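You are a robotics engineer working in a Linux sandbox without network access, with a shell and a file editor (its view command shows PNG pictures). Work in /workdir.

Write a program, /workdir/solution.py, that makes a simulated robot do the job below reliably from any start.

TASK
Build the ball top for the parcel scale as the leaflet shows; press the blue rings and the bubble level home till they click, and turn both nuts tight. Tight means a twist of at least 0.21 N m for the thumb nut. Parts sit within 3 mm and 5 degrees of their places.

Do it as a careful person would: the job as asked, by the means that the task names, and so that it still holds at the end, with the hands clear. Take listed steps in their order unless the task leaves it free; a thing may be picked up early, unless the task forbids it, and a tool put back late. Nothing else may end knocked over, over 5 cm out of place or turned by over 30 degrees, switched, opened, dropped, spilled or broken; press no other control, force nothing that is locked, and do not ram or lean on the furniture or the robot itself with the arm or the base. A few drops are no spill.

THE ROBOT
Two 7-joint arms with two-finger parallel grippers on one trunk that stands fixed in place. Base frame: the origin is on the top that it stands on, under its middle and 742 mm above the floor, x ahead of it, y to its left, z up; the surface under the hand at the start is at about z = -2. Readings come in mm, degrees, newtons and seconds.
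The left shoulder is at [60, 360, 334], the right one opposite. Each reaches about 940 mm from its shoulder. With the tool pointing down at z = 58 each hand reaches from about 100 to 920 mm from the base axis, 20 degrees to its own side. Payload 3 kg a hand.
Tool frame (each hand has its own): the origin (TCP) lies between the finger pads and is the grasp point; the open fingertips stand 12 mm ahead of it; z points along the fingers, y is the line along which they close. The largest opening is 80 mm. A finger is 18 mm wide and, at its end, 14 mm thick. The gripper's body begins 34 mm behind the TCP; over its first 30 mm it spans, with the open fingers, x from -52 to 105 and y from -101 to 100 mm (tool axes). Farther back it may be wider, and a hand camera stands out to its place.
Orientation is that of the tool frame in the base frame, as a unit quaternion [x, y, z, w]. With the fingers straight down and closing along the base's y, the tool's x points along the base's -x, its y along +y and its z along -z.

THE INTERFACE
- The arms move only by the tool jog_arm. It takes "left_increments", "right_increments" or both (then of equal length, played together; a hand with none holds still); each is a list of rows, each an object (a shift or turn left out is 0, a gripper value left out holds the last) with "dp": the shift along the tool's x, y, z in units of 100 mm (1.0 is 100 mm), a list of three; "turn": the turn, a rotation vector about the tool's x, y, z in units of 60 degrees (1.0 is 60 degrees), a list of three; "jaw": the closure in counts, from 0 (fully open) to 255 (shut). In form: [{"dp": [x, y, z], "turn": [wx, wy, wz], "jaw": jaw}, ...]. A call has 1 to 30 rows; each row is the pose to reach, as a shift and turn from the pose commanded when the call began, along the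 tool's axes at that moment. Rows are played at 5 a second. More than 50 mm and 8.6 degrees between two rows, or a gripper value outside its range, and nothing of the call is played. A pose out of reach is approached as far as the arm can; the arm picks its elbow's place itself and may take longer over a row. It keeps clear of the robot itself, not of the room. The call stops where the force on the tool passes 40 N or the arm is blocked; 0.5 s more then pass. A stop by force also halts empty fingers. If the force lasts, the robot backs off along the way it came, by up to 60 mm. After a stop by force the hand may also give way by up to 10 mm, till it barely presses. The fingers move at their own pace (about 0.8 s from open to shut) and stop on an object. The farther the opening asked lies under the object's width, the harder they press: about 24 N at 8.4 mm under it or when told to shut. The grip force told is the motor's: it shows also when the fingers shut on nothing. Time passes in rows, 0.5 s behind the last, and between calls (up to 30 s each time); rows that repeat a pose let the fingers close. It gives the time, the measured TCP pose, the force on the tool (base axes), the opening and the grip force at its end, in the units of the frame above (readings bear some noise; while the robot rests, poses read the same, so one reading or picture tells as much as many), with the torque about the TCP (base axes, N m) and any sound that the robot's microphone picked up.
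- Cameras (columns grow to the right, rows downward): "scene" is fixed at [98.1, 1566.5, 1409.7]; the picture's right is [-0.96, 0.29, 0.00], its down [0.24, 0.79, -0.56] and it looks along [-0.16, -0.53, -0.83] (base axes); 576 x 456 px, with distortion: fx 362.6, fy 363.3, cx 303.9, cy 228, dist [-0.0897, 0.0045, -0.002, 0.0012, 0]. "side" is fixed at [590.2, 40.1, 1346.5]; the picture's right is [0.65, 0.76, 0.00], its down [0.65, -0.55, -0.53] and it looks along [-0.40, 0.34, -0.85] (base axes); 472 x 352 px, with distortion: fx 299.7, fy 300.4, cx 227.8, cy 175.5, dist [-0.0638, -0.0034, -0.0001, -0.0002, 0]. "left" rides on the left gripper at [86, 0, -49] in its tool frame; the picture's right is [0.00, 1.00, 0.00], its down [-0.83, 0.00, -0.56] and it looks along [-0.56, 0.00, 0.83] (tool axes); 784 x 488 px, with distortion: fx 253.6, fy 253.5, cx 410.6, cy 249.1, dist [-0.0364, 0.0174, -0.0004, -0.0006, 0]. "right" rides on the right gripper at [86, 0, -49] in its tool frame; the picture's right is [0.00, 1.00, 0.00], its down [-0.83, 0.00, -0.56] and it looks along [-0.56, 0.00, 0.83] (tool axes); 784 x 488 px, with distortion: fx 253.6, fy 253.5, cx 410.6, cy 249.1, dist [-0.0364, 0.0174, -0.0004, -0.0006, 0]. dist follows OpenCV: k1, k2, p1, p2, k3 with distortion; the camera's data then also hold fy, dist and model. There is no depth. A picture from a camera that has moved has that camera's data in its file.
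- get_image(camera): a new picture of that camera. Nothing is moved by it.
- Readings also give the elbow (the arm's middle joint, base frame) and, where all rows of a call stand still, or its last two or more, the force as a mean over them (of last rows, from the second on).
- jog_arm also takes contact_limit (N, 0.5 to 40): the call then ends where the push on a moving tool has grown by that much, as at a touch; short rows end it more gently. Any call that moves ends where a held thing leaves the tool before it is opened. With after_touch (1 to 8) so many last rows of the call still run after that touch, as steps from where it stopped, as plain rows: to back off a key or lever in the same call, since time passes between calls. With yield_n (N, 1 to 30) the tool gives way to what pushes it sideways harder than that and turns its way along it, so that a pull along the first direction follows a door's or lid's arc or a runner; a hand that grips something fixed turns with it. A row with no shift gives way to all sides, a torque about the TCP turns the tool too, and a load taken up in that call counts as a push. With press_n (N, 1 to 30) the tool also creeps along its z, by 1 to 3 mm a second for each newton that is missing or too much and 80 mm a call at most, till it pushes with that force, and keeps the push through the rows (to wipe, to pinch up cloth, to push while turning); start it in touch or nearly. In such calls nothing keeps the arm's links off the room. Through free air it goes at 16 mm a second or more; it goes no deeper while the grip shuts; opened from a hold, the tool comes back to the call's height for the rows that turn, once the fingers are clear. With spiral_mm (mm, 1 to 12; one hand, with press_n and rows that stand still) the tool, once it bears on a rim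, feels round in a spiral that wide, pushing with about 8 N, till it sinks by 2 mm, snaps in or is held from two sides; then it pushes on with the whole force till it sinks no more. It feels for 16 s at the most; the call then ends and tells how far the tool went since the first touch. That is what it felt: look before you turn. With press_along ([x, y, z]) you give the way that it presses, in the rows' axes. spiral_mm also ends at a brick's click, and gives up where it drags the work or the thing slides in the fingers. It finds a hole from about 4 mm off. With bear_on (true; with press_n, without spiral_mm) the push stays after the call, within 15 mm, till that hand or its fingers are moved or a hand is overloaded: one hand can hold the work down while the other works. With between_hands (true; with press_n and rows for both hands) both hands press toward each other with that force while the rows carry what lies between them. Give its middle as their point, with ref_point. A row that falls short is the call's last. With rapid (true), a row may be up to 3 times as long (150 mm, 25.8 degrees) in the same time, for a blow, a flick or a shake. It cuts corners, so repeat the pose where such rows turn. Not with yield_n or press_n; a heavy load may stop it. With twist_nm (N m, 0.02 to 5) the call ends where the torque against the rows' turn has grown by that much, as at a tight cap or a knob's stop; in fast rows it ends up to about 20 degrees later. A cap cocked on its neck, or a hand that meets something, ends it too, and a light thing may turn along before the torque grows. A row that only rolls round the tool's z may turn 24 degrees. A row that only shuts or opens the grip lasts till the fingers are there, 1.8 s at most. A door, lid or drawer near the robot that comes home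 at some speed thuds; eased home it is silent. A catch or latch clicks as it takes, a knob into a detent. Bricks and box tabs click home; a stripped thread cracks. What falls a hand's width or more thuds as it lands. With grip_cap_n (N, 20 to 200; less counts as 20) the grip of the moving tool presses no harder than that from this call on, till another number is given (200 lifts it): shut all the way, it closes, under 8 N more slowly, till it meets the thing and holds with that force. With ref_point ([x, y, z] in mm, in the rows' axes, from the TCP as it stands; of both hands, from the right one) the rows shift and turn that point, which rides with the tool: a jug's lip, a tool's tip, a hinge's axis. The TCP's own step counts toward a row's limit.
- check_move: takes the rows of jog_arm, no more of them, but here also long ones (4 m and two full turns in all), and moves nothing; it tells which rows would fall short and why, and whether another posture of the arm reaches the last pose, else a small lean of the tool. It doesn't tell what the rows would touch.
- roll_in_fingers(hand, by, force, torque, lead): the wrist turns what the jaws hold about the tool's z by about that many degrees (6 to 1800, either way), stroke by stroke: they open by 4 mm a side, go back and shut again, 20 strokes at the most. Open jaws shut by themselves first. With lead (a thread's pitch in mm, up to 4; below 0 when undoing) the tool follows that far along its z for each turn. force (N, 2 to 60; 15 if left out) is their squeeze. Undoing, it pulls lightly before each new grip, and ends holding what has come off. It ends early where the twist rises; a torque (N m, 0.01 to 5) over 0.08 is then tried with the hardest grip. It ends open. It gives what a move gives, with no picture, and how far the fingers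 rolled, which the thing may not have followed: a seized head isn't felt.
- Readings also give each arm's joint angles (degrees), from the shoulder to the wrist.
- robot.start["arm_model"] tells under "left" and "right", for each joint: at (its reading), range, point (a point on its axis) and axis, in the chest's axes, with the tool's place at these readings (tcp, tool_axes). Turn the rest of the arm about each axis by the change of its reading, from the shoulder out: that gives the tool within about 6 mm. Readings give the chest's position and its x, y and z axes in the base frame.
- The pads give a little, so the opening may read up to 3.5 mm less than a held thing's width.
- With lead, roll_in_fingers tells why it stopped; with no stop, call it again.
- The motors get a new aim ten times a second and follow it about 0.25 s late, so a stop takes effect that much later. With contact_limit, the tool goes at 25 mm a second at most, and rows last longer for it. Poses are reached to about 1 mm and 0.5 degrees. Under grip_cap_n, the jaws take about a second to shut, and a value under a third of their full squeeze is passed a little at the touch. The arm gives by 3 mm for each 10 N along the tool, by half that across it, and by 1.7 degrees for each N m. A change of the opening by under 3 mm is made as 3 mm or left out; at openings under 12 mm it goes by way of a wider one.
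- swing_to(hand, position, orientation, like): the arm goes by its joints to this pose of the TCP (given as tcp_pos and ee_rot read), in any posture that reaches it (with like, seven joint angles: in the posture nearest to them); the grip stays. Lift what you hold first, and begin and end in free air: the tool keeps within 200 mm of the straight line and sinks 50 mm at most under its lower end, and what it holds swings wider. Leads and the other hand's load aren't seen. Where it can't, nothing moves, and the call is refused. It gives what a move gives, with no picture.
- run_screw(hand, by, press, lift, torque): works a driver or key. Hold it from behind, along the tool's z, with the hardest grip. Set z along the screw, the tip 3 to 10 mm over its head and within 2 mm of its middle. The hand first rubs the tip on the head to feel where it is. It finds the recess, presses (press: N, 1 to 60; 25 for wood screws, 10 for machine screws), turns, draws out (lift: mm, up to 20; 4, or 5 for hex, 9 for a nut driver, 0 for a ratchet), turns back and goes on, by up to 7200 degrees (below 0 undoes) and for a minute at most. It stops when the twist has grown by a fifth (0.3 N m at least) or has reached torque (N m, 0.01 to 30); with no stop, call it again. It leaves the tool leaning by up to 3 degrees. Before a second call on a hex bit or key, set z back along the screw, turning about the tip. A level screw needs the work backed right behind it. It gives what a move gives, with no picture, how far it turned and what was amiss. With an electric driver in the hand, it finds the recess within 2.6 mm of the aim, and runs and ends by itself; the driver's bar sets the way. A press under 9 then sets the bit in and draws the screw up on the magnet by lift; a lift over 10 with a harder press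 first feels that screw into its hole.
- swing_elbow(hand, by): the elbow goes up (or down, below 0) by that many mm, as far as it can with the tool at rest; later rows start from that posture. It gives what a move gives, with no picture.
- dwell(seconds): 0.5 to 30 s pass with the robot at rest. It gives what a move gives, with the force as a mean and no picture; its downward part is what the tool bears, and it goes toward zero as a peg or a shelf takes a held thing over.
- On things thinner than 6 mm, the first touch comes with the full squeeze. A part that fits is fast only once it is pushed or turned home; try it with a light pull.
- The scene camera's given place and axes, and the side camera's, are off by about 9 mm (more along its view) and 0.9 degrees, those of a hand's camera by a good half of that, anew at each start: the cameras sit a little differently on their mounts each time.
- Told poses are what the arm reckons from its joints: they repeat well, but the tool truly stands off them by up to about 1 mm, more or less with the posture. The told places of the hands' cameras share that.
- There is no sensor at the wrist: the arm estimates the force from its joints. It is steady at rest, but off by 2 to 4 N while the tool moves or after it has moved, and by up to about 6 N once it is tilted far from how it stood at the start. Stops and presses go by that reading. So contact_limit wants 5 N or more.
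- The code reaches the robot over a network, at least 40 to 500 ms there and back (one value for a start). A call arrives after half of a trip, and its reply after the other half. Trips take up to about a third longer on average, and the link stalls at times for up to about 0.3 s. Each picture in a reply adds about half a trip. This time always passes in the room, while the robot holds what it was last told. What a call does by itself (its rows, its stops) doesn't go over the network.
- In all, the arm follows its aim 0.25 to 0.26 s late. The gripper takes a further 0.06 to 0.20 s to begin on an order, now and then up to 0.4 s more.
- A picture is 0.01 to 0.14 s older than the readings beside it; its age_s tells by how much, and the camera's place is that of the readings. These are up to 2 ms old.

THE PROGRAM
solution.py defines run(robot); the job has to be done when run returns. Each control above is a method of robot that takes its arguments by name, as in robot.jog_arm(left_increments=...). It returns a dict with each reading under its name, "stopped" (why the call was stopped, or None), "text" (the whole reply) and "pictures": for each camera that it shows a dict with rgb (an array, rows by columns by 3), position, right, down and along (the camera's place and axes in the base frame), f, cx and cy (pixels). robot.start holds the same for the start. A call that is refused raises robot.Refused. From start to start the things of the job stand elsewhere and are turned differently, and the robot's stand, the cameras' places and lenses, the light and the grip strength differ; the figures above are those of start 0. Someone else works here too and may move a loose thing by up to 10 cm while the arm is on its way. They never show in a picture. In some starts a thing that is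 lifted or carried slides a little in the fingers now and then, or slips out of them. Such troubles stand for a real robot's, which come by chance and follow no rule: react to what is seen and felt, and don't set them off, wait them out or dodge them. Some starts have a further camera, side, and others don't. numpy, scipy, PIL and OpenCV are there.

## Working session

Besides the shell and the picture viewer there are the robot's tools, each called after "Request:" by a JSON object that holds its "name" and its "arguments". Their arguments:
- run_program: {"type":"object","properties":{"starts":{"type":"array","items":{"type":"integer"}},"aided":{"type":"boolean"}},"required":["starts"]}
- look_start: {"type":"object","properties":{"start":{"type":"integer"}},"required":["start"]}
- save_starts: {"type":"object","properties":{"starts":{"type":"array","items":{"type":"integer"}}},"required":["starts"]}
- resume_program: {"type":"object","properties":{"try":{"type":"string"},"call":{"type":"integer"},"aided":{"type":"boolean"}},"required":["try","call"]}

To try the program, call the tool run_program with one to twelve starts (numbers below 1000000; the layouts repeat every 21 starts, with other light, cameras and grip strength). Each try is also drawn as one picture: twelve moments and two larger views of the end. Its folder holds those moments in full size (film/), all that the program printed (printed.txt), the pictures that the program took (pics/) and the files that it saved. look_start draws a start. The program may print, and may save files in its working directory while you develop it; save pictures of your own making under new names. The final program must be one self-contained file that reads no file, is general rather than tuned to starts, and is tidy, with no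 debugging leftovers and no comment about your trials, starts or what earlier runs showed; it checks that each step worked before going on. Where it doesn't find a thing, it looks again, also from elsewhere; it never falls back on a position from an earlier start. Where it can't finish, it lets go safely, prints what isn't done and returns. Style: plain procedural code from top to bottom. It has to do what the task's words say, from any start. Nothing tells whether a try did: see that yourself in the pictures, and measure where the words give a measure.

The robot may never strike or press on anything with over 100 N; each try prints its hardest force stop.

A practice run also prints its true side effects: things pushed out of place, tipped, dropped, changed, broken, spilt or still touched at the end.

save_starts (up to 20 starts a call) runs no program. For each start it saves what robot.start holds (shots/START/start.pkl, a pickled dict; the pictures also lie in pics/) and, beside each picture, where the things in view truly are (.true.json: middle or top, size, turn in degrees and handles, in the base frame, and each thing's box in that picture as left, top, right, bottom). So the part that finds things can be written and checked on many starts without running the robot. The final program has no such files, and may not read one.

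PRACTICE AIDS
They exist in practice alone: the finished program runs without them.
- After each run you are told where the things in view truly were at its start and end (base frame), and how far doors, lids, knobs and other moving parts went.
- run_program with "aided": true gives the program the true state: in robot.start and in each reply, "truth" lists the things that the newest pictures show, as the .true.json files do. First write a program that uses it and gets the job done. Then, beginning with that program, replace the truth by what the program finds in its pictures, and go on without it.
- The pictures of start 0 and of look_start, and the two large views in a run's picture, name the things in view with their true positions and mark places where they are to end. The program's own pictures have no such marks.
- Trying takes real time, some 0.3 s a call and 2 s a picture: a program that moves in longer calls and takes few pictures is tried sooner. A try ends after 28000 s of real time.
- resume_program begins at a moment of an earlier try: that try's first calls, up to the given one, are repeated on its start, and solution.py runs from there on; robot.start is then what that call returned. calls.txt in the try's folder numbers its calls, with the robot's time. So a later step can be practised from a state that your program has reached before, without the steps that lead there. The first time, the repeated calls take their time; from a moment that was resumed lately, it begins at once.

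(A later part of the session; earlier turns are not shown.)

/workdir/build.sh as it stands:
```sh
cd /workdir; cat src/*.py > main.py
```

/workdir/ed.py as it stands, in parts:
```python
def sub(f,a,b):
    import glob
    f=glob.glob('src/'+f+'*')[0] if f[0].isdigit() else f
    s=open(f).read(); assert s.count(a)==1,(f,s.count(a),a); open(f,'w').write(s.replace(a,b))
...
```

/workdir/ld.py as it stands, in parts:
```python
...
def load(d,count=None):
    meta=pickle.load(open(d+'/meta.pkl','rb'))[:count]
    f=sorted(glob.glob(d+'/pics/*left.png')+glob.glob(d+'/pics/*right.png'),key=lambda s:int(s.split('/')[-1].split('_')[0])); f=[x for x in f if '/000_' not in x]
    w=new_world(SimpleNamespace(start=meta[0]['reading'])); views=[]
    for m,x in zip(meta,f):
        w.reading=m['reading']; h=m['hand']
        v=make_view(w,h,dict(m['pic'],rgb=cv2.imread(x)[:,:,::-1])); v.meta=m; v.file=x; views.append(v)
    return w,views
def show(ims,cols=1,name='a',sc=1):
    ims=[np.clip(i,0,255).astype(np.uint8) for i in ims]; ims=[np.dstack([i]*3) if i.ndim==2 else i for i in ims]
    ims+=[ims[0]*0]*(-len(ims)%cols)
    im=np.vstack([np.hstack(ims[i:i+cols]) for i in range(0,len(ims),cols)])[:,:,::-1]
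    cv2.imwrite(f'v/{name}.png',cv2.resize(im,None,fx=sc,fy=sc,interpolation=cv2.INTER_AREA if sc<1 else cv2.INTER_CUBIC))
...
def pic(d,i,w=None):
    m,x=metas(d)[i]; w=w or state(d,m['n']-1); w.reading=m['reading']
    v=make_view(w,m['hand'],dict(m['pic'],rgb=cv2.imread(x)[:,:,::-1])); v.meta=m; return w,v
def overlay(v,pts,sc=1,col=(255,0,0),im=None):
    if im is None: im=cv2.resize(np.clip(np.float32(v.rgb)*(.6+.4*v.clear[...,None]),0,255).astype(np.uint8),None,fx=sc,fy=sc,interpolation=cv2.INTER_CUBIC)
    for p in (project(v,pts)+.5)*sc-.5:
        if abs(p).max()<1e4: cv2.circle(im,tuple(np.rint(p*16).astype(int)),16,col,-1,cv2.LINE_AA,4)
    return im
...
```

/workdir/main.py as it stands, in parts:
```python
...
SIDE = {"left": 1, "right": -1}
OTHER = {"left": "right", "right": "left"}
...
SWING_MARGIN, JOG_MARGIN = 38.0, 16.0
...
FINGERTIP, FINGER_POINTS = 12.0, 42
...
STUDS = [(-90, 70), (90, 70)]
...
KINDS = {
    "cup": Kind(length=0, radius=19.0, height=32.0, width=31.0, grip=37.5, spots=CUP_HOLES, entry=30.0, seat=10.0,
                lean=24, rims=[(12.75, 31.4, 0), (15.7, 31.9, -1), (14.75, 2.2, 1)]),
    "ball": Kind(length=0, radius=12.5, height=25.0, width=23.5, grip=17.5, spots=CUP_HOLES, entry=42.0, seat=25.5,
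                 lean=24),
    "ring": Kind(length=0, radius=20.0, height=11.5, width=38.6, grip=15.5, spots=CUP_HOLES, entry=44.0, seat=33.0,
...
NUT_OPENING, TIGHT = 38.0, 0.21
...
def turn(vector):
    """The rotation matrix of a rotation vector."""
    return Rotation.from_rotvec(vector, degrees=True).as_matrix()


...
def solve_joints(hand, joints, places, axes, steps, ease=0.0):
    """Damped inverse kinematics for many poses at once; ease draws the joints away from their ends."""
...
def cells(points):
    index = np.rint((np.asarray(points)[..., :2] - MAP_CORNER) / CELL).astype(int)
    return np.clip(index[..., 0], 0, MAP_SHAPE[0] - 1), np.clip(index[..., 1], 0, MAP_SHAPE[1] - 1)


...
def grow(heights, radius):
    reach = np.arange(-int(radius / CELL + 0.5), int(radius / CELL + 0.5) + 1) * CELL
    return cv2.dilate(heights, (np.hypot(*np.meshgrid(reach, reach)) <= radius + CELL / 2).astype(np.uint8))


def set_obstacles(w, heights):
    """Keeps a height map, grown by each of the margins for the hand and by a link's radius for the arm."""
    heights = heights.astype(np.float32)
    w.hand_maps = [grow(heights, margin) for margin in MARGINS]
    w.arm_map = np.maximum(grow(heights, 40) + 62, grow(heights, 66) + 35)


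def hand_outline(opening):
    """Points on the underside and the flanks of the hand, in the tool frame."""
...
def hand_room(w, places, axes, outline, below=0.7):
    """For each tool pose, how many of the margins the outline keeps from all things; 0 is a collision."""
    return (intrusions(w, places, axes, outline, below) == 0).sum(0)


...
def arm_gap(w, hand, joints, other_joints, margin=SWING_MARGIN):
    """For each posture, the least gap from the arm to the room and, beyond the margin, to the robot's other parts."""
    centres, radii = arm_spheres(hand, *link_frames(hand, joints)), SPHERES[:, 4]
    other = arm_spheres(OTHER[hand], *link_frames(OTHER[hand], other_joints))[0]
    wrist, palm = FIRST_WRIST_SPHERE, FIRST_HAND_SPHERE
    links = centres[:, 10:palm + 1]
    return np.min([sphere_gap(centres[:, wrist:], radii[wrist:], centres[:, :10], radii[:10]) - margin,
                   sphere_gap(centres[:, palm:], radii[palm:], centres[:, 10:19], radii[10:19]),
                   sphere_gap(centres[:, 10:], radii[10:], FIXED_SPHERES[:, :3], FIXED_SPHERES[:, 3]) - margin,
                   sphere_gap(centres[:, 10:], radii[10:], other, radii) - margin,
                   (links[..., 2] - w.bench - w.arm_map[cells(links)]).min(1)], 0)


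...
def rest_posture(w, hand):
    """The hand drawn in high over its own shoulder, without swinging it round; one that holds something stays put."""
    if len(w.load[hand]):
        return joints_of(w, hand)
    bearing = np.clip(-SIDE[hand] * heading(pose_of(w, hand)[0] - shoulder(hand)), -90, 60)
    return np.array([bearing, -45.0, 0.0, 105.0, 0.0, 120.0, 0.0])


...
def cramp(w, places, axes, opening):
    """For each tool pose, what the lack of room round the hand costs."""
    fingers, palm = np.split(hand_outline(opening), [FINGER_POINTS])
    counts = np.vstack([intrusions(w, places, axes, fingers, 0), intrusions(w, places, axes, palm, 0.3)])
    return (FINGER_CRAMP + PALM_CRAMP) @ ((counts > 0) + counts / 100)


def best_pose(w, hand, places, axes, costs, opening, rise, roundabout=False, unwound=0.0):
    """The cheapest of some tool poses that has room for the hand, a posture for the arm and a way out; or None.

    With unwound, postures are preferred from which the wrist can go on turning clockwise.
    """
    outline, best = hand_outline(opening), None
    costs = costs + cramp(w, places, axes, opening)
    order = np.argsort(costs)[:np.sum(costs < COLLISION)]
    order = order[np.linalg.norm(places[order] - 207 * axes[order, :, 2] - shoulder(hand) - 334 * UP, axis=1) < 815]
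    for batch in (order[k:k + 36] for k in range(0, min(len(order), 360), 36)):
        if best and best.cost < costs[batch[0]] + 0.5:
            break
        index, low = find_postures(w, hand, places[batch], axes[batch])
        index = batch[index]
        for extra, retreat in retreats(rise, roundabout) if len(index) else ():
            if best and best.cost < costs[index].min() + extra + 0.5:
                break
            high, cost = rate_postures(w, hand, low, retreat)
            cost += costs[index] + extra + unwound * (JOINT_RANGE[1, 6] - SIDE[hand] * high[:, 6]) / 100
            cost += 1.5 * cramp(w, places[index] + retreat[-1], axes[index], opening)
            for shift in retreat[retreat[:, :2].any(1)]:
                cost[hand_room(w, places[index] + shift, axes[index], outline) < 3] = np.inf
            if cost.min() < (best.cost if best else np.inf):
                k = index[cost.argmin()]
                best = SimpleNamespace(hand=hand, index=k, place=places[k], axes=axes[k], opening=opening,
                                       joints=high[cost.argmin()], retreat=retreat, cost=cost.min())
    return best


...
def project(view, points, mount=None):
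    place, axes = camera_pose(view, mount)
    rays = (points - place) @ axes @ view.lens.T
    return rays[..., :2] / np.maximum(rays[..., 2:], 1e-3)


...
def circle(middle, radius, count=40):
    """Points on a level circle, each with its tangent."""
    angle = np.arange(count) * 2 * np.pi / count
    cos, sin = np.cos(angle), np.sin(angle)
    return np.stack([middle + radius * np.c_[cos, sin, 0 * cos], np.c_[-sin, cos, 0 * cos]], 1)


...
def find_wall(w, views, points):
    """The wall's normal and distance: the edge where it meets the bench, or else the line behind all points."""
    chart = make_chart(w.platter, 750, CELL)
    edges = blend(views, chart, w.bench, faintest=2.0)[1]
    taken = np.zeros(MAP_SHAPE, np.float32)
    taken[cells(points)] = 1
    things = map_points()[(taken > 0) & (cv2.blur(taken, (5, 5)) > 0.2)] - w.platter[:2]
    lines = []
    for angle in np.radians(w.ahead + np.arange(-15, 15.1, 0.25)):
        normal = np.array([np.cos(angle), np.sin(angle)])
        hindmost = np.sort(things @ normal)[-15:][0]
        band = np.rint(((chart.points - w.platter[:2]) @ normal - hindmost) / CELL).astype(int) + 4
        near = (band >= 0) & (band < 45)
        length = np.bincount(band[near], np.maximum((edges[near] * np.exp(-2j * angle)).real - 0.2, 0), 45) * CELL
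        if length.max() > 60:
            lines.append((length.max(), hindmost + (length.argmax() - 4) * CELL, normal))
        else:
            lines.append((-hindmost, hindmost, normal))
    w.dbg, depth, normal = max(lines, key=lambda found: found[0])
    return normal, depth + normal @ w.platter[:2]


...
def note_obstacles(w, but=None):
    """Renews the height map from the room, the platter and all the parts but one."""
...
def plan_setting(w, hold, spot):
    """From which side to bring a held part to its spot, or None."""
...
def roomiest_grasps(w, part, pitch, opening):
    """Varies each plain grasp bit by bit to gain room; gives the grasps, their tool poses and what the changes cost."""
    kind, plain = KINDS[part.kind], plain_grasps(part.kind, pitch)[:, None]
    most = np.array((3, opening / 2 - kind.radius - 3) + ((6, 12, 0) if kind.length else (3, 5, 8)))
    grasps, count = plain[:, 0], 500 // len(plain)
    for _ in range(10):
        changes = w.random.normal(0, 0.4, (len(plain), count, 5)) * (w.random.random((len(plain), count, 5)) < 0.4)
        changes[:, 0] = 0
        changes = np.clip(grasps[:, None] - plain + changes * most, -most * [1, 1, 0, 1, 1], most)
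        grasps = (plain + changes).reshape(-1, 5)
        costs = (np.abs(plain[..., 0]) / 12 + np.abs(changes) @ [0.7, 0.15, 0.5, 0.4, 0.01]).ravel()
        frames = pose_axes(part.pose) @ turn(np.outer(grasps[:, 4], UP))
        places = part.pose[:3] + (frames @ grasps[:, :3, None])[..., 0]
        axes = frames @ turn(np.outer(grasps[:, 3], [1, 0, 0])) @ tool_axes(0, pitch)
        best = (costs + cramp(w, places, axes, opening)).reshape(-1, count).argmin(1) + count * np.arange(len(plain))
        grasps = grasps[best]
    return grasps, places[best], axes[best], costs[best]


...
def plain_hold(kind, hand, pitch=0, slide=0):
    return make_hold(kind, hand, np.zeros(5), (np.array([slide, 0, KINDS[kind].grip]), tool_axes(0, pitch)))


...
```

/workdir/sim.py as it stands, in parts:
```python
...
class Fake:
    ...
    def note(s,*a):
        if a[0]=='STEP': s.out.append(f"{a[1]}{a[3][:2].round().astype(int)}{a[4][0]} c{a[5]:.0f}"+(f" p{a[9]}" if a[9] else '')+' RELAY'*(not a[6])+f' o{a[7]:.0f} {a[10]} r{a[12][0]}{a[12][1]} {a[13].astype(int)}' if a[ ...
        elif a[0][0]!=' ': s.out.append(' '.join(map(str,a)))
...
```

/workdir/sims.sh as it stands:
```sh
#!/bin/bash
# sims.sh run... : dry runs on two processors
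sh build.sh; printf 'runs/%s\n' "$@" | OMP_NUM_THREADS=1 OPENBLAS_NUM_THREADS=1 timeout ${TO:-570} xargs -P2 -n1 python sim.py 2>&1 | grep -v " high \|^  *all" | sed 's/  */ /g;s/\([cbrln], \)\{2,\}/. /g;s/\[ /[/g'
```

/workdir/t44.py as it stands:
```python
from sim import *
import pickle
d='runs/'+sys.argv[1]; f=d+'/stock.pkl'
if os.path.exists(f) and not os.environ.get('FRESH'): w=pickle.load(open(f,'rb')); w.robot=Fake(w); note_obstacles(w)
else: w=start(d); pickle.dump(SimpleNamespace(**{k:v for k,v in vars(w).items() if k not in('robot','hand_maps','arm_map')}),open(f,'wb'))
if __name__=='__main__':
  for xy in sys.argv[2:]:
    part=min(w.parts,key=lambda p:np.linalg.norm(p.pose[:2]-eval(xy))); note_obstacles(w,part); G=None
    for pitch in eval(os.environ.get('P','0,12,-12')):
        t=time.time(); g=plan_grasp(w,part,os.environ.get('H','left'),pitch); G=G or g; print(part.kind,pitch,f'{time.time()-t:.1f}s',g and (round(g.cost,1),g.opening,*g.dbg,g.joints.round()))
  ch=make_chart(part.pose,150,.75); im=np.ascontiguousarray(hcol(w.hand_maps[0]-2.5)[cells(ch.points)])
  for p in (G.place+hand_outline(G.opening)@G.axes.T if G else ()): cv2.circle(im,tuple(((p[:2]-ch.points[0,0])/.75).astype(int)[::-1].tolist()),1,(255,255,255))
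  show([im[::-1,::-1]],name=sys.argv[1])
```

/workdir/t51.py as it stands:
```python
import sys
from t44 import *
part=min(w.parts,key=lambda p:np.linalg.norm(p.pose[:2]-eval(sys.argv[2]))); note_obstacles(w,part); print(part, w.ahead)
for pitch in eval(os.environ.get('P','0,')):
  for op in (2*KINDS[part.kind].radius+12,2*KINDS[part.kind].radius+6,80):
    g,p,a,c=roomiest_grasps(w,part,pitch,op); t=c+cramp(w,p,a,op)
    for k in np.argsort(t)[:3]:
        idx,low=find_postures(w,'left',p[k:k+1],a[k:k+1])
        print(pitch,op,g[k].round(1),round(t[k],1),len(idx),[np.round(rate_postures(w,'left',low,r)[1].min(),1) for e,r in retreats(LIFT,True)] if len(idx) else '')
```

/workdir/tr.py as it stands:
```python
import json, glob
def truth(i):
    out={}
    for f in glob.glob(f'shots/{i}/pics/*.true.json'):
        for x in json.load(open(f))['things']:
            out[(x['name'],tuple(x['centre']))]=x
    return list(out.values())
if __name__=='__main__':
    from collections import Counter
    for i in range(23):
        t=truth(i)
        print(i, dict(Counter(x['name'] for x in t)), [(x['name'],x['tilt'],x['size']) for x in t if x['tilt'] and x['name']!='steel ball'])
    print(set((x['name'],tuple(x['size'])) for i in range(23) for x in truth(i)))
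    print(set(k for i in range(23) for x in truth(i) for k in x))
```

View /workdir/v/014_start5.png

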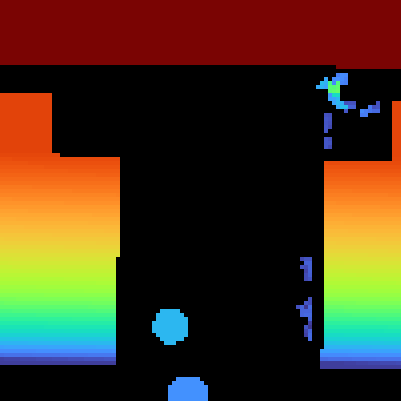

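```bash
cd /workdir && cat ed.py && python - <<'E'
from ed import *
sub('20','''grown by each of the margins for the hand and by a link's radius for the arm."""''','''grown by each of the margins for the hand, and for the arm's slim and thick links."""''')
sub('20','''    w.arm_map = np.maximum(grow(heights, 40) + 62, grow(heights, 66) + 35)''','''    w.arm_map = np.maximum(grow(heights, 40) + 62, [grow(heights, radius) + 35 for radius in (55, 66)])''')
sub('20','''    links = centres[:, 10:palm + 1]
''','''    links, thick = centres[:, 10:palm + 1], np.int8(radii[10:palm + 1] > 55)
''')
sub('20','''w.arm_map[cells(links)]''','''w.arm_map[(thick, *cells(links))]''')
E
sh build.sh; python t51.py 014_start5 644,43;  python t44.py 014_start5 644,43
```

```text
def sub(f,a,b):
    import glob
    f=glob.glob('src/'+f+'*')[0] if f[0].isdigit() else f
    s=open(f).read(); assert s.count(a)==1,(f,s.count(a),a); open(f,'w').write(s.replace(a,b))
def fun(f,name,text):
    "replace a whole function"
    import glob,re
    f=glob.glob('src/'+f+'*')[0]; s=open(f).read(); m=re.search(r'^def '+name+r'\(.*?(?=^\n\n\S|\Z)',s,re.S|re.M); assert m,name
    open(f,'w').write(s[:m.start()]+text.lstrip('\n')+s[m.end():] if text else s[:m.start()-2]+s[m.end():])
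namespace(kind='ring', pose=array([643.51,  43.04,  -2.86,   0.  ,   0.  ]), score=np.float32(0.6476847)) 1.088662018327625
0 52.0 [  0.    0.9  15.5   0.  126.4] 2.1 4 [np.float64(2.0), np.float64(2.1), np.float64(2.3), np.float64(inf), np.float64(inf), np.float64(inf), np.float64(inf), np.float64(2.0), np.float64(2.0), np.float64(inf), np.float64(inf)]
0 52.0 [  0.    1.8  15.5   0.  124.5] 2.2 5 [np.float64(2.1), np.float64(2.2), np.float64(2.4), np.float64(inf), np.float64(inf), np.float64(inf), np.float64(inf), np.float64(2.1), np.float64(2.0), np.float64(inf), np.float64(inf)]
0 52.0 [  0.    0.   15.5   0.  132. ] 12.2 5 [np.float64(1.6), np.float64(1.8), np.float64(1.9), np.float64(inf), np.float64(inf), np.float64(inf), np.float64(inf), np.float64(1.7), np.float64(1.8), np.float64(inf), np.float64(inf)]
0 46.0 [  0.    0.   15.5  -0.6 126.7] 2.1 9 [np.float64(2.0), np.float64(2.1), np.float64(2.3), np.float64(inf), np.float64(inf), np.float64(inf), np.float64(inf), np.float64(2.0), np.float64(1.9), np.float64(inf), np.float64(inf)]
0 46.0 [ -0.1   0.   15.5  -1.1 124.3] 2.4 6 [np.float64(2.1), np.float64(2.2), np.float64(2.4), np.float64(inf), np.float64(inf), np.float64(inf), np.float64(inf), np.float64(2.1), np.float64(2.0), np.float64(inf), np.float64(inf)]
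0 46.0 [ -1.5   0.   15.5   0.9 132. ] 6.5 1 [np.float64(1.8), np.float64(1.9), np.float64(2.1), np.float64(inf), np.float64(inf), np.float64(inf), np.float64(inf), np.float64(1.9), np.float64(inf), np.float64(inf), np.float64(inf)]
0 80 [  0.    1.   15.5  -0.7 126.1] 2.4 7 [np.float64(1.8), np.float64(2.0), np.float64(2.2), np.float64(inf), np.float64(inf), np.float64(inf), np.float64(inf), np.float64(1.9), np.float64(1.9), np.float64(inf), np.float64(inf)]
0 80 [  0.    0.   15.5   0.  124. ] 5.0 0 
0 80 [ -2.1   0.   15.5   0.  132. ] 6.6 9 [np.float64(1.8), np.float64(1.9), np.float64(2.1), np.float64(inf), np.float64(inf), np.float64(inf), np.float64(inf), np.float64(1.8), np.float64(inf), np.float64(inf), np.float64(inf)]
ring 0 0.4s (np.float64(6.8), 52.0, array([  0,   1,  16,   0, 126]), 0, [np.int64(4), np.int64(3)], array([ 0.,  0., 80.]), array([  14.,   39.,   16.,  100.,  -15.,   43., -196.]))
ring 12 0.2s None
ring -12 0.2s None
```

```bash
cd /workdir && python - <<'E'
from ed import *
sub('20','cost += 1.5 * cramp(','cost += 4 * cramp(')
sub('70','[0.7, 0.15, 0.5, 0.4, 0.01]','[0.7, 0.25, 0.5, 0.4, 0.01]')
E
sh build.sh; cat > t52.py <<'E'
import sys
from t44 import *
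print(w.platter,w.main)
w.built=[SimpleNamespace(kind=k,spot=s) for k in KINDS for s in KINDS[k].spots if k!='nut']; w.parts=[]; note_obstacles(w)
for spot in STUDS:
  for hand in SIDE:
    p=plan_setting(w,plain_hold('nut',hand),spot)
    if not p: print(spot,hand,None); continue
    print(spot,hand,p.place.round(),round(p.cost,1),p.joints.round())
    out=[]
    for way in(-1,1):
      q=solve_joints(hand,p.joints,p.place,p.axes,10)[0]; row=[]
      for a in range(0,200,10):
        r=p.axes@turn([0,0,way*a]); q,ok=solve_joints(hand,q,p.place,r,4)
        row.append(f"{a*way}:{int(ok[0])},{arm_gap(w,hand,q,rest_posture(w,OTHER[hand]),JOG_MARGIN)[0]:.0f},{hand_room(w,p.place[None],r[None],hand_outline(NUT_OPENING)[FINGER_POINTS:])[0]}")
      print(' '.join(row),q.round())
E
python t52.py 014_start8
```

```text
[229.65  51.69  20.96 167.73   0.  ] left
(-90, 70) left [303. -36.  65.] 1.8 [ 58.   8.  -0. 144.  -0.  28.  36.]
0:1,80,5 -10:1,80,5 -20:1,80,5 -30:1,80,5 -40:1,80,5 -50:1,80,5 -60:1,80,5 -70:1,80,5 -80:1,80,5 -90:1,80,5 -100:0,80,5 -110:0,80,5 -120:0,80,5 -130:0,66,5 -140:0,30,5 -150:0,14,5 -160:0,-14,5 -170:0,-32,5 -180:0,-43,5 -190:0,-54,5 [[140.  69. -75. 136.  85.  65. 118.]]
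0:1,80,5 10:1,80,5 20:1,80,5 30:1,80,5 40:1,80,5 50:1,80,5 60:1,80,5 70:1,80,5 80:1,80,5 90:1,80,5 100:1,80,5 110:1,80,5 120:1,80,5 130:1,80,5 140:1,80,5 150:1,80,5 160:1,80,5 170:1,80,5 180:1,80,5 190:1,80,5 [[  18.   23.   35.  142.  -35.   23. -129.]]
(-90, 70) right [303. -36.  65.] 1.2 [  53.    0.    0.  155.    0.   24. -185.]
0:1,80,5 -10:1,80,5 -20:1,80,5 -30:0,80,5 -40:0,80,5 -50:0,80,5 -60:0,80,5 -70:0,80,5 -80:0,72,5 -90:0,69,5 -100:0,68,5 -110:0,68,5 -120:0,67,5 -130:0,67,5 -140:0,67,5 -150:0,67,5 -160:0,67,5 -170:0,67,5 -180:0,67,5 -190:0,67,5 [[ -38.   70.   77.  147.  -89.   66. -208.]]
0:1,80,5 10:1,80,5 20:1,80,5 30:1,80,5 40:1,80,5 50:1,80,5 60:1,80,5 70:1,80,5 80:1,80,5 90:1,80,5 100:1,80,5 110:1,80,5 120:1,80,5 130:1,80,5 140:1,80,5 150:1,80,5 160:1,80,5 170:1,80,5 180:1,80,5 190:1,80,5 [[ 94.  16. -34. 153.  32.  17. -17.]]
(90, 70) left [127.   2.  65.] 5.3 [ 79.  -5.  -0. 163.   0.  22.  47.]
0:1,17,3 -10:1,4,1 -20:1,-6,1 -30:1,-11,1 -40:1,-10,1 -50:1,-3,1 -60:1,8,1 -70:1,14,3 -80:0,11,1 -90:0,4,0 -100:0,-7,0 -110:0,-19,0 -120:0,-26,0 -130:0,-26,0 -140:0,-24,0 -150:0,-27,0 -160:0,-30,0 -170:0,-31,2 -180:0,-32,1 -190:0,-32,0 [[162.  53. -76. 155.  85.  51. 118.]]
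0:1,17,3 10:1,28,2 20:1,23,0 30:1,14,0 40:1,6,0 50:1,1,0 60:1,1,0 70:1,4,0 80:1,11,0 90:1,20,0 100:1,31,1 110:1,42,1 120:1,44,0 130:1,40,0 140:1,38,0 150:1,38,0 160:1,40,0 170:1,43,0 180:1,47,1 190:1,35,2 [[  40.   10.   32.  160.  -27.   12. -123.]]
(90, 70) right [127.   2.  65.] 6.3 [ 80.  -5.   0. 162.   0.  23.  42.]
0:1,22,3 -10:1,26,1 -20:1,20,0 -30:1,11,0 -40:1,4,0 -50:1,1,0 -60:1,1,0 -70:1,6,0 -80:1,14,0 -90:1,23,0 -100:1,35,2 -110:1,45,1 -120:1,43,0 -130:1,40,0 -140:1,38,0 -150:1,38,0 -160:1,40,0 -170:1,44,0 -180:1,42,1 -190:1,31,1 [[  40.   11.   32.  160.  -28.   13. -128.]]
0:1,22,3 10:1,8,1 20:1,-3,1 30:1,-10,1 40:1,-11,1 50:1,-6,1 60:1,4,1 70:1,11,3 80:1,9,2 90:0,5,0 100:0,-4,0 110:0,-15,0 120:0,-25,0 130:0,-27,0 140:0,-36,0 150:0,-29,0 160:0,-33,0 170:0,-35,1 180:0,-36,1 190:0,-36,0 [[162.  54. -75. 154.  84.  51. 118.]]
```

```bash
cd /workdir && cat ld.py; python - <<'E'
from ld import *
import pickle
M=pickle.load(open('runs/025_start8/meta.pkl','rb'))
for i,m in enumerate(M): print(i,np.round(m['pic']['position']),np.round(m['pic']['along'],1),end=' | ')
E
```

```text
"""dev: load a run's views"""
import pickle,glob,cv2,numpy as np,time,sys
from main import *
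from tr import truth
import main
_s=pickle.load(open('/workdir/shots/0/start.pkl','rb')); _b={h:told_bracket(SimpleNamespace(reading=_s),h) for h in SIDE}; _tb=main.told_bracket
main.told_bracket=lambda w,h: _tb(w,h) if h in (w.reading.get('pictures') or {}) else _b[h]
np.set_printoptions(precision=2,suppress=True,linewidth=170)
def load(d,count=None):
    meta=pickle.load(open(d+'/meta.pkl','rb'))[:count]
    f=sorted(glob.glob(d+'/pics/*left.png')+glob.glob(d+'/pics/*right.png'),key=lambda s:int(s.split('/')[-1].split('_')[0])); f=[x for x in f if '/000_' not in x]
    w=new_world(SimpleNamespace(start=meta[0]['reading'])); views=[]
    for m,x in zip(meta,f):
        w.reading=m['reading']; h=m['hand']
        v=make_view(w,h,dict(m['pic'],rgb=cv2.imread(x)[:,:,::-1])); v.meta=m; v.file=x; views.append(v)
    return w,views
def show(ims,cols=1,name='a',sc=1):
    ims=[np.clip(i,0,255).astype(np.uint8) for i in ims]; ims=[np.dstack([i]*3) if i.ndim==2 else i for i in ims]
    ims+=[ims[0]*0]*(-len(ims)%cols)
    im=np.vstack([np.hstack(ims[i:i+cols]) for i in range(0,len(ims),cols)])[:,:,::-1]
    cv2.imwrite(f'v/{name}.png',cv2.resize(im,None,fx=sc,fy=sc,interpolation=cv2.INTER_AREA if sc<1 else cv2.INTER_CUBIC))
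def ready(d):
    w,V=load(d)
    for v in V:
        w.platter=spot_platter(w,v)
        if w.platter is not None: break
    w.platter=fit_platter(w,V,w.platter,(20,20,20,20,.001),calibrate=True)[0]; w.bench=w.platter[2]-30
    return w,V
def hcol(H): return cv2.applyColorMap(np.clip(np.sqrt(np.maximum(H,0))*13,0,255).astype(np.uint8),cv2.COLORMAP_TURBO)[...,::-1]*(H>0)[...,None]
def roomim(w,H=None,step=2,u=(-300,520),v=750):
    H=w.room if H is None else H
    U,Vv=np.meshgrid(np.arange(u[1],u[0],-step),np.arange(v,-v,-step),indexing='ij')
    P=w.platter[:2]+np.stack([U,Vv],-1)@turn([0,0,w.ahead])[:2,:2].T
    im=hcol(H)
    if 0:
        L=np.zeros(MAP_SHAPE,bool); L[cells(w.dbg[1])]=1; im[L&(H<=0)]=70
    return np.ascontiguousarray(im[cells(P)])
def world(d,fresh=False):
    "the state after the survey, cached"
    import os
    w,V=load(d,34); n=[i for i,v in enumerate(V) if camera_pose(v)[0][2]<300]; V=V[:n[0]] if n else V; w.reading=V[-1].meta["reading"]
    hi=[v for v in V if camera_pose(v)[0][2]>450]; low=[v for v in V if camera_pose(v)[0][2]<=450]; f=d+'/world.pkl'
    if os.path.exists(f) and not fresh:
        s=pickle.load(open(f,'rb')); w.mount['left'][:]=s.pop('m'); w.__dict__.update(s)
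        for v in V: mask_robot(v); mask_tall_things(w,v)
    else:
        measure_mount(V[:1])
        for v in V:
            w.platter=spot_platter(w,v)
            if w.platter is not None: break
        w.ahead=(w.platter[3]+60)%90-60; w.main='left'
        w.platter=fit_platter(w,hi,w.platter,(20,20,20,20,.001),calibrate=True)[0]; print(d,'high',w.platter,w.mount['left'])
        measure_room(w,V); print('    all',w.platter,w.mount['left'],'tall',w.tall.max())
        pickle.dump(dict(m=w.mount['left'],**{k:getattr(w,k) for k in 'platter ahead main bench room tall wall'.split()}),open(f,'wb'))
    return w,low,hi
def state(d,n=None):
    import zlib
    ns=sorted(int(f.split('state')[-1][:-2]) for f in glob.glob(d+'/state*.z')); k=max(x for x in ns if n is None or x<=n)
    s=pickle.loads(zlib.decompress(open(f'{d}/state{k}.z','rb').read())); w=new_world(SimpleNamespace(start=s['reading'],note=lambda *a:None)); w.__dict__.update(s); return w
_meta={}
def metas(d):
    if d not in _meta:
        f=sorted(glob.glob(d+'/pics/*left.png')+glob.glob(d+'/pics/*right.png'),key=lambda s:int(s.split('/')[-1].split('_')[0])); f=[x for x in f if '/000_' not in x]
        _meta[d]=list(zip(pickle.load(open(d+'/meta.pkl','rb')),f))
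    return _meta[d]
def pic(d,i,w=None):
    m,x=metas(d)[i]; w=w or state(d,m['n']-1); w.reading=m['reading']
    v=make_view(w,m['hand'],dict(m['pic'],rgb=cv2.imread(x)[:,:,::-1])); v.meta=m; return w,v
def overlay(v,pts,sc=1,col=(255,0,0),im=None):
    if im is None: im=cv2.resize(np.clip(np.float32(v.rgb)*(.6+.4*v.clear[...,None]),0,255).astype(np.uint8),None,fx=sc,fy=sc,interpolation=cv2.INTER_CUBIC)
    for p in (project(v,pts)+.5)*sc-.5:
        if abs(p).max()<1e4: cv2.circle(im,tuple(np.rint(p*16).astype(int)),16,col,-1,cv2.LINE_AA,4)
    return im
def events(d):
    "(picture index, kind, spot, following note) for the pictures of the steps"
    L=open(d+'/log.txt').read().split('\n'); kind=None
    for i,l in enumerate(L):
        if l.startswith('STEP'): kind=l.split()[1]; spot=eval(l[l.index('('):l.index(')')+1])
        if ' pic ' in l and kind: yield int(l.split()[2]),kind,spot,(L[i+1].split()+[''])[0]
0 [341. 361. 555.] [ 0.3 -0.  -0.9] | 1 [414. 650. 556.] [ 0.4 -0.4 -0.8] | 2 [276. 524. 556.] [ 0.4 -0.3 -0.8] | 3 [318. 355. 555.] [ 0.5 -0.3 -0.8] | 4 [187. 223. 555.] [ 0.5 -0.2 -0.8] | 5 [238.  50. 556.] [ 0.5 -0.1 -0.8] | 6 [118. -86. 555.] [ 0.6 -0.  -0.8] | 7 [  61. -128.  555.] [ 0.7 -0.2 -0.7] | 8 [  -1. -116.  555.] [ 0.6 -0.4 -0.7] | 9 [  78. -138.  320.] [ 0.2  0.  -1. ] | 10 [ 35. -11. 320.] [ 0.1 -0.  -1. ] | 11 [124.  76. 320.] [ 0.2 -0.  -1. ] | 12 [ 81. 193. 320.] [ 0.1 -0.1 -1. ] | 13 [193. 276. 320.] [ 0.1 -0.1 -1. ] | 14 [270. 422. 319.] [ 0.1 -0.1 -1. ] | 15 [289. 408. 320.] [ 0.4 -0.1 -0.9] | 16 [354. 287. 320.] [ 0.4 -0.1 -0.9] | 17 [243. 206. 319.] [ 0.4 -0.1 -0.9] | 18 [309.  87. 320.] [ 0.4 -0.1 -0.9] | 19 [199.   6. 319.] [ 0.4 -0.1 -0.9] | 20 [ 264. -115.  319.] [ 0.4 -0.1 -0.9] | 21 [ 153. -196.  320.] [ 0.4 -0.1 -0.9] | 22 [ 220.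 -316.  320.] [ 0.4 -0.1 -0.9] | 23 [ 275. -363.  390.] [ 0.3  0.2 -0.9] | 24 [ 370. -328.  390.] [ 0.3  0.2 -0.9] | 25 [448. 407. 390.] [ 0.2 -0.3 -0.9] | 26 [548. 340. 390.] [ 0.  -0.3 -0.9] | 27 [247. 285. 145.] [ 0.4  0.4 -0.8] | 28 [264.  90. 147.] [ 0.3 -0.5 -0.8] | 29 [263.  92. 114.] [ 0.3 -0.5 -0.8] | 30 [264.  92. 147.] [ 0.3 -0.5 -0.8] | 31 [343. 289. 145.] [-0.4 -0.4 -0.8] | 32 [204. 112. 145.] [-0.4 -0.4 -0.8] | 33 [204. 113. 113.] [-0.4 -0.4 -0.8] | 34 [206. 112. 145.] [-0.4 -0.4 -0.8] | 35 [319. 361. 127.] [-0.7  0.2 -0.7] | 36 [317.  24. 127.] [-0.7  0.3 -0.7] | 37 [318.  24.  95.] [-0.7  0.3 -0.7] | 38 [317.  24. 128.] [-0.7  0.3 -0.7] | 39 [205. 160. 128.] [-0.2  0.7 -0.7] | 40 [243.  28. 128.] [ 0.6  0.4 -0.7] | 41 [244.  28.  96.] [ 0.6  0.4 -0.7] | 42 [243.  28. 128.] [ 0.6  0.4 -0.7] | 43 [178. 324. 197.] [-0.4 -0.1 -0.9] | 44 [184. -68. 146.] [-0.2 -0.5 -0.8] | 45 [174.  35. 146.] [-0.1  0.6 -0.8] | 46 [174.  34. 114.] [-0.1  0.6 -0.8] | 47 [173.  36. 146.] [-0.1  0.6 -0.8] | 48 [201. -48. 136.] [ 0.2 -0.5 -0.8] | 49 [231.  63. 148.] [ 0.5 -0.3 -0.8] | 50 [230.  62. 116.] [ 0.5 -0.3 -0.8] | 51 [229.  62. 148.] [ 0.5 -0.3 -0.8] | 52 [317. 248. 136.] [ 0.5 -0.3 -0.8] | 53 [203. 112. 149.] [-0.4 -0.4 -0.8] | 54 [203. 112. 115.] [-0.4 -0.4 -0.8] | 55 [204. 112. 148.] [-0.4 -0.4 -0.8] | 56 [ 387. -134.  136.] [ 0.6  0.  -0.8] | 57 [153.  20. 148.] [ 0.5  0.3 -0.8] | 58 [154.  19. 116.] [ 0.5  0.3 -0.8] | 59 [154.  20. 148.] [ 0.5  0.3 -0.8] | 60 [349. -61. 142.] [ 0.5  0.3 -0.8] | 61 [242.  45. 149.] [ 0.5  0.3 -0.8] | 62 [241.  45. 115.] [ 0.5  0.3 -0.8] | 63 [240.  46. 145.] [ 0.5  0.3 -0.8] | 64 [ 507. -258.  118.] [ 0.6  0.5 -0.7] | 65 [227. 189. 130.] [-0.5 -0.5 -0.7] | 66 [226. 189.  98.] [-0.5 -0.5 -0.7] | 67 [226. 189. 130.] [-0.5 -0.5 -0.7] | 68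 [ 195. -124.  117.] [-0.1 -0.7 -0.7] | 69 [216.  52. 130.] [ 0.7 -0.3 -0.7] | 70 [217.  52.  98.] [ 0.7 -0.3 -0.7] | 71 [216.  51. 121.] [ 0.7 -0.3 -0.7] | 72 [359. -25. 134.] [-0.2 -0.5 -0.8] | 73 [205. 113. 148.] [-0.4 -0.4 -0.8] | 74 [204. 113. 114.] [-0.4 -0.4 -0.8] | 75 [204. 113. 139.] [-0.4 -0.4 -0.8] | 76 [ 429. -231.  134.] [-0.6 -0.  -0.8] | 77 [314.  41. 147.] [-0.5  0.1 -0.8] | 78 [314.  41. 115.] [-0.5  0.1 -0.8] | 79 [314.  42. 140.] [-0.5  0.1 -0.8] | 80 [ 154. -170.  117.] [-0.4  0.6 -0.7] | 81 [348.  -4. 130.] [-0.2  0.7 -0.7] | 82 [348.  -4.  98.] [-0.2  0.7 -0.7] | 83 [347.  -4. 123.] [-0.2  0.7 -0.7] | 84 [179. -71. 321.] [ 0.2  0.5 -0.9] | 85 [152.  -7. 232.] [ 0.4  0.3 -0.9] | 86 [243. -43. 232.] [-0.1  0.5 -0.9] | 87 [222.  56. 280.] [ 0.1 -0.2 -1. ] | 88 [310. 124. 281.] [-0.3 -0.4 -0.9] | 89 [224. 179. 280.] [ 0.  -0.6 -0.8] | 90 [119. 123. 280.] [ 0.5 -0.3 -0.8] | 91 [116.  22. 280.] [ 0.5  0.1 -0.9] | 92 [  56. -100.  152.] [ 0.2 -0.3 -0.9] | 93 [158.  46. 166.] [ 0.   0.4 -0.9] | 94 [159.  46. 134.] [ 0.   0.4 -0.9] | 95 [158.  47. 160.] [ 0.   0.4 -0.9] | 96 [330. 105. 143.] [-0.3  0.5 -0.8] | 97 [239.  28. 144.] [ 0.   0.6 -0.8] | 98 [239.  27. 112.] [ 0.   0.6 -0.8] | 99 [238.  26. 137.] [ 0.   0.6 -0.8] | 100 [477. 268. 159.] [-0.1 -0.4 -0.9] | 101 [191. -10. 203.] [ 0.4 -0.1 -0.9] | 102 [191. -11. 171.] [ 0.4 -0.1 -0.9] | 103 [191. -11. 203.] [ 0.4 -0.1 -0.9] | 104 [ 214. -103.  136.] [ 0.4 -0.4 -0.8] | 105 [219. -17. 174.] [ 0.6 -0.1 -0.8] | 106 [218. -17. 142.] [ 0.6 -0.1 -0.8] | 107 [362.  26. 173.] [-0.4 -0.4 -0.8] | 108 [226.  10. 137.] [-0.1 -0.6 -0.8] | 109 [ 53.  48. 173.] [ 0.5 -0.3 -0.8] | 110 [ 54.  49. 141.] [ 0.5 -0.3 -0.8] | 111 [ 53.  48. 174.] [ 0.5 -0.3 -0.8] | 
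```

```bash
cd /workdir && grep -n "stroke" runs/025_start8/log.txt | awk '{printf "%s ", $3}'; echo; tail -3 runs/025_start8/log.txt | cut -c1-200; python - <<'E'
from ld import *
ims=[]
for i in (43,88,31,35):
    w,v=pic('runs/025_start8',i)
    pts=np.vstack([circle((0,0,50),64,30)[:,0],circle((0,0,90),50,30)[:,0],[(x,y,105) for x in(74,) for y in range(-26,27,6)]])
    im=overlay(v,pts,2); c=project(v,np.array([[30,0,70.]]))[0]*2
    x0=int(np.clip(c[0]-200,0,im.shape[1]-400)); y0=int(np.clip(c[1]-170,0,im.shape[0]-340)); ims.append(im[y0:y0+340,x0:x0+400])
show(ims,2)
E
```

```text
310 300 300 300 310 300 300 30 20 20 20 20 20 20 20 20 20 20 20 20 20 20 20 20 20 20 20 20 20 20 20 20 20 20 20 20 20 20 20 20 20 20 20 20 20 20 20 20 20 20 20 20 20 20 20 20 20 20 20 20 20 20 20 20 20 20 20 20 20 20 20 20 20 20 20 20 20 20 20 20 20 20 20 20 20 20 20 20 20 20 20 20 20 20 20 20 20 20 20 20 20 20 20 20 20 20 20 20 20 20 20 20 20 20 20 20 20 30 
   platter 0.76 [-0.3  0.3 -0.2 -0.4]
   check nut (90, 70) 0.86
1069 1347s/1748 swing l [167.3 175.2 672.6] F [-2 -3  1] Mz -0.14 op 37.6 q [ 58 -45   1 105   1 120  -1] dq 2
```

View /workdir/v/a.png

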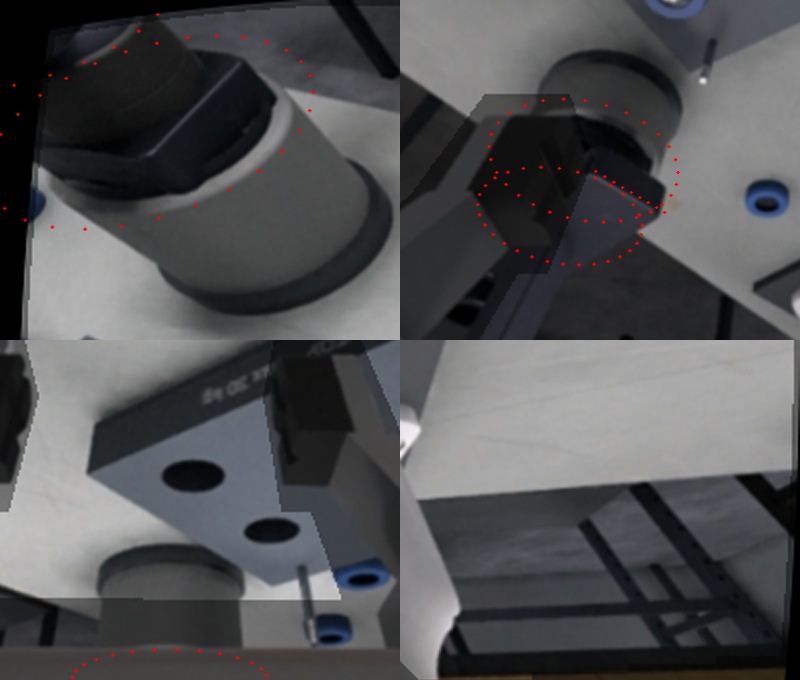

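```bash
cd /workdir && cat > strip.py <<'E'
"""dev: main.py without its debugging lines -> final.py"""
import re
s=open('main.py').read()
s=s.replace('w.dbg, depth, normal =','_, depth, normal =')
s='\n'.join(l for l in s.split('\n') if not re.match(r'\s*(w\.robot\.(note|save)\(|best\.dbg\b)',l))
assert 'dbg' not in s and '.note(' not in s
compile(s,'final','exec'); open('final.py','w').write(s)
for i,l in enumerate(s.split('\n'),1):
    if len(l)>120: print(i,len(l),l.strip()[:70])
print(s.count('\n'),'lines')
E
python strip.py; ./sims.sh 014_start5 014_start9 028_start11 029_start0 028_start14 028_start17 029_start4 029_start7 029_start10 029_start15 029_start16
```

```text
284 121 """The postures after the tool has gone through the retreat's shifts, 
394 122 """Postures to swing through to reach the goal: straight, over raised 
634 126 rgb, clear = (warp(layer, matrix, chart.points.shape[:2]) for layer in
850 124 chart, height, contour = make_chart(camera_pose(view)[0], 600, 3.0), w
877 121 pair.append(warp(np.dstack([view.rgb, cv2.erode(view.uncovered, np.one
1056 123 return 5 * band_mean(np.abs(blend(views, chart, base + 28)[1]), chart,
1200 124 """Renews the list of the loose parts round a place; what isn't uprigh
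1205 121 w.parts = [part for part in w.parts if np.abs(part.pose[:2] - middle[:
1241 121 return SimpleNamespace(kind=kind, hand=hand, offset=(pose[:3] - tool[0
1324 122 """The best way for a hand to grasp a part with that pitch, or None; o
1362 125 views = [look_at(w, hand, w.platter, height, bearing + yaw, 22) for he
1490 121 w.parts.append(SimpleNamespace(kind=hold.kind.split()[-1], pose=np.arr
1896 linesbash: ./sims.sh: Permission denied
```

```bash
cd /workdir && bash sims.sh 014_start5 014_start9 028_start11 029_start0 028_start14 028_start17 029_start4 029_start7 029_start10 029_start15 029_start16
```

```text
014_start9 54s . cup[875 578]l c37 p46 RELAY o50 [0 -2 40 5 142] r22 [0 0 280], . nut[272 291]l c10 o41 [0 0 18 0 210] r45 [57 -57 80], nut[627 100]l c13 o80 [0 -7 18 1 95] r43 [0 0 280] OK
028_start11 42s . ball[591 101]l c9 o37 [0 0 18 -2 21] r52 [0 0 280], . n OK
029_start0 34s . bar[653 850]l c12 o80 [0 22 22 -5 0] r33 [0 0 80], n, n OK
014_start5 158s . ring[103 65]l c10 p-12 o52 [0 0 17 0 182] r44 [0 0 80], r, ring[644 43]l c12 o52 [0 0 16 0 127] r43 [0 0 80], NOWAY left [14. -12. -3. 172. 8. 32. -165.] [16. 39. 14. 100. -13. 42. -197.], FAILED, ring[644 43]r c34 RELAY o52 [0 0 16 -1 127] r43 [0 0 80], NOWAY right [43. -45. 0. 105. 0. 120. 0.] [35. 45. 0. 88. 0. 46. -92.], FAILED, l, bar[474 534]l c13 RELAY o32 [48 0 22 0 0] r54 [0 0 80], bar[396 580]l c10 RELAY o32 [0 0 22 0 0] r54 [0 0 160], . bar[446 530]l c19 RELAY o32 [0 0 22 0 0] r54 [0 0 80], . nut[496 55]l c18 RELAY o41 [0 0 18 0 0] r45 [0 0 80], nut[496 5]l c18 RELAY o41 [0 0 18 0 0] r55 [0 0 80], nut[496 30]l c18 RELAY o41 [0 0 18 0 0] r55 [0 0 80] UNFINISHED the nut wouldn't go in [('nut', array([421., 55.])), ('nut', array([496., 55.]))]
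028_start14 41s . n OK
028_start17 77s . cup[225 325]l c10 p-12 o50 [0 -1 39 0 128] r54 [0 0 80], . ball[533 2]l c16 p-24 o37 [0 0 22 0 -5] r13 [0 0 80], . n OK
029_start4 111s . cup[195 275]l c15 p-12 o50 [0 0 39 0 184] r44 [0 -80 80], . n OK
029_start7 78s . SHORT [157. 30. -144. 172. 41. 27. -98.], c, cup[184 404]l c29 p56 RELAY o50 [0 0 40 0 20] r44 [0 0 80], . ring[116 -11]l c12 o80 [0 13 16 0 203] r42 [0 0 80], . n OK
029_start15 42s . ball[663 359]l c10 p-12 o80 [0 0 19 -1 333] r23 [0 0 80], . ring[611 47]l c14 o80 [0 14 16 0 23] r42 [0 0 280], . n OK
029_start10 128s . cup[201 291]l c16 p-12 o50 [0 0 39 0 180] r53 [0 -80 80], SHORT [50. 4. -24. 172. 82. -10. 8.], SHORT [-9. 16. 24. 172. 48. -25. 33.], cup[188 424]l c23 p-12 o80 [0 -16 39 0 173] r33 [0 80 80], . ball[536 314]l c12 p-24 o37 [0 0 23 0 -8] r24 [0 0 80], . ring[110 224]l c24 p-12 o80 [0 13 17 -1 141] r33 [80 0 80], . n OK
029_start16 73s . ring[116 29]l c10 p-12 o52 [0 0 17 0 158] r43 [0 0 80], ring[119 217]l c16 p-12 o52 [0 0 17 0 104] r43 [80 0 80], level[63 509]l c19 p-12 o32 [-3 -1 27 0 268] r53 [80 0 80], b, n OK
```

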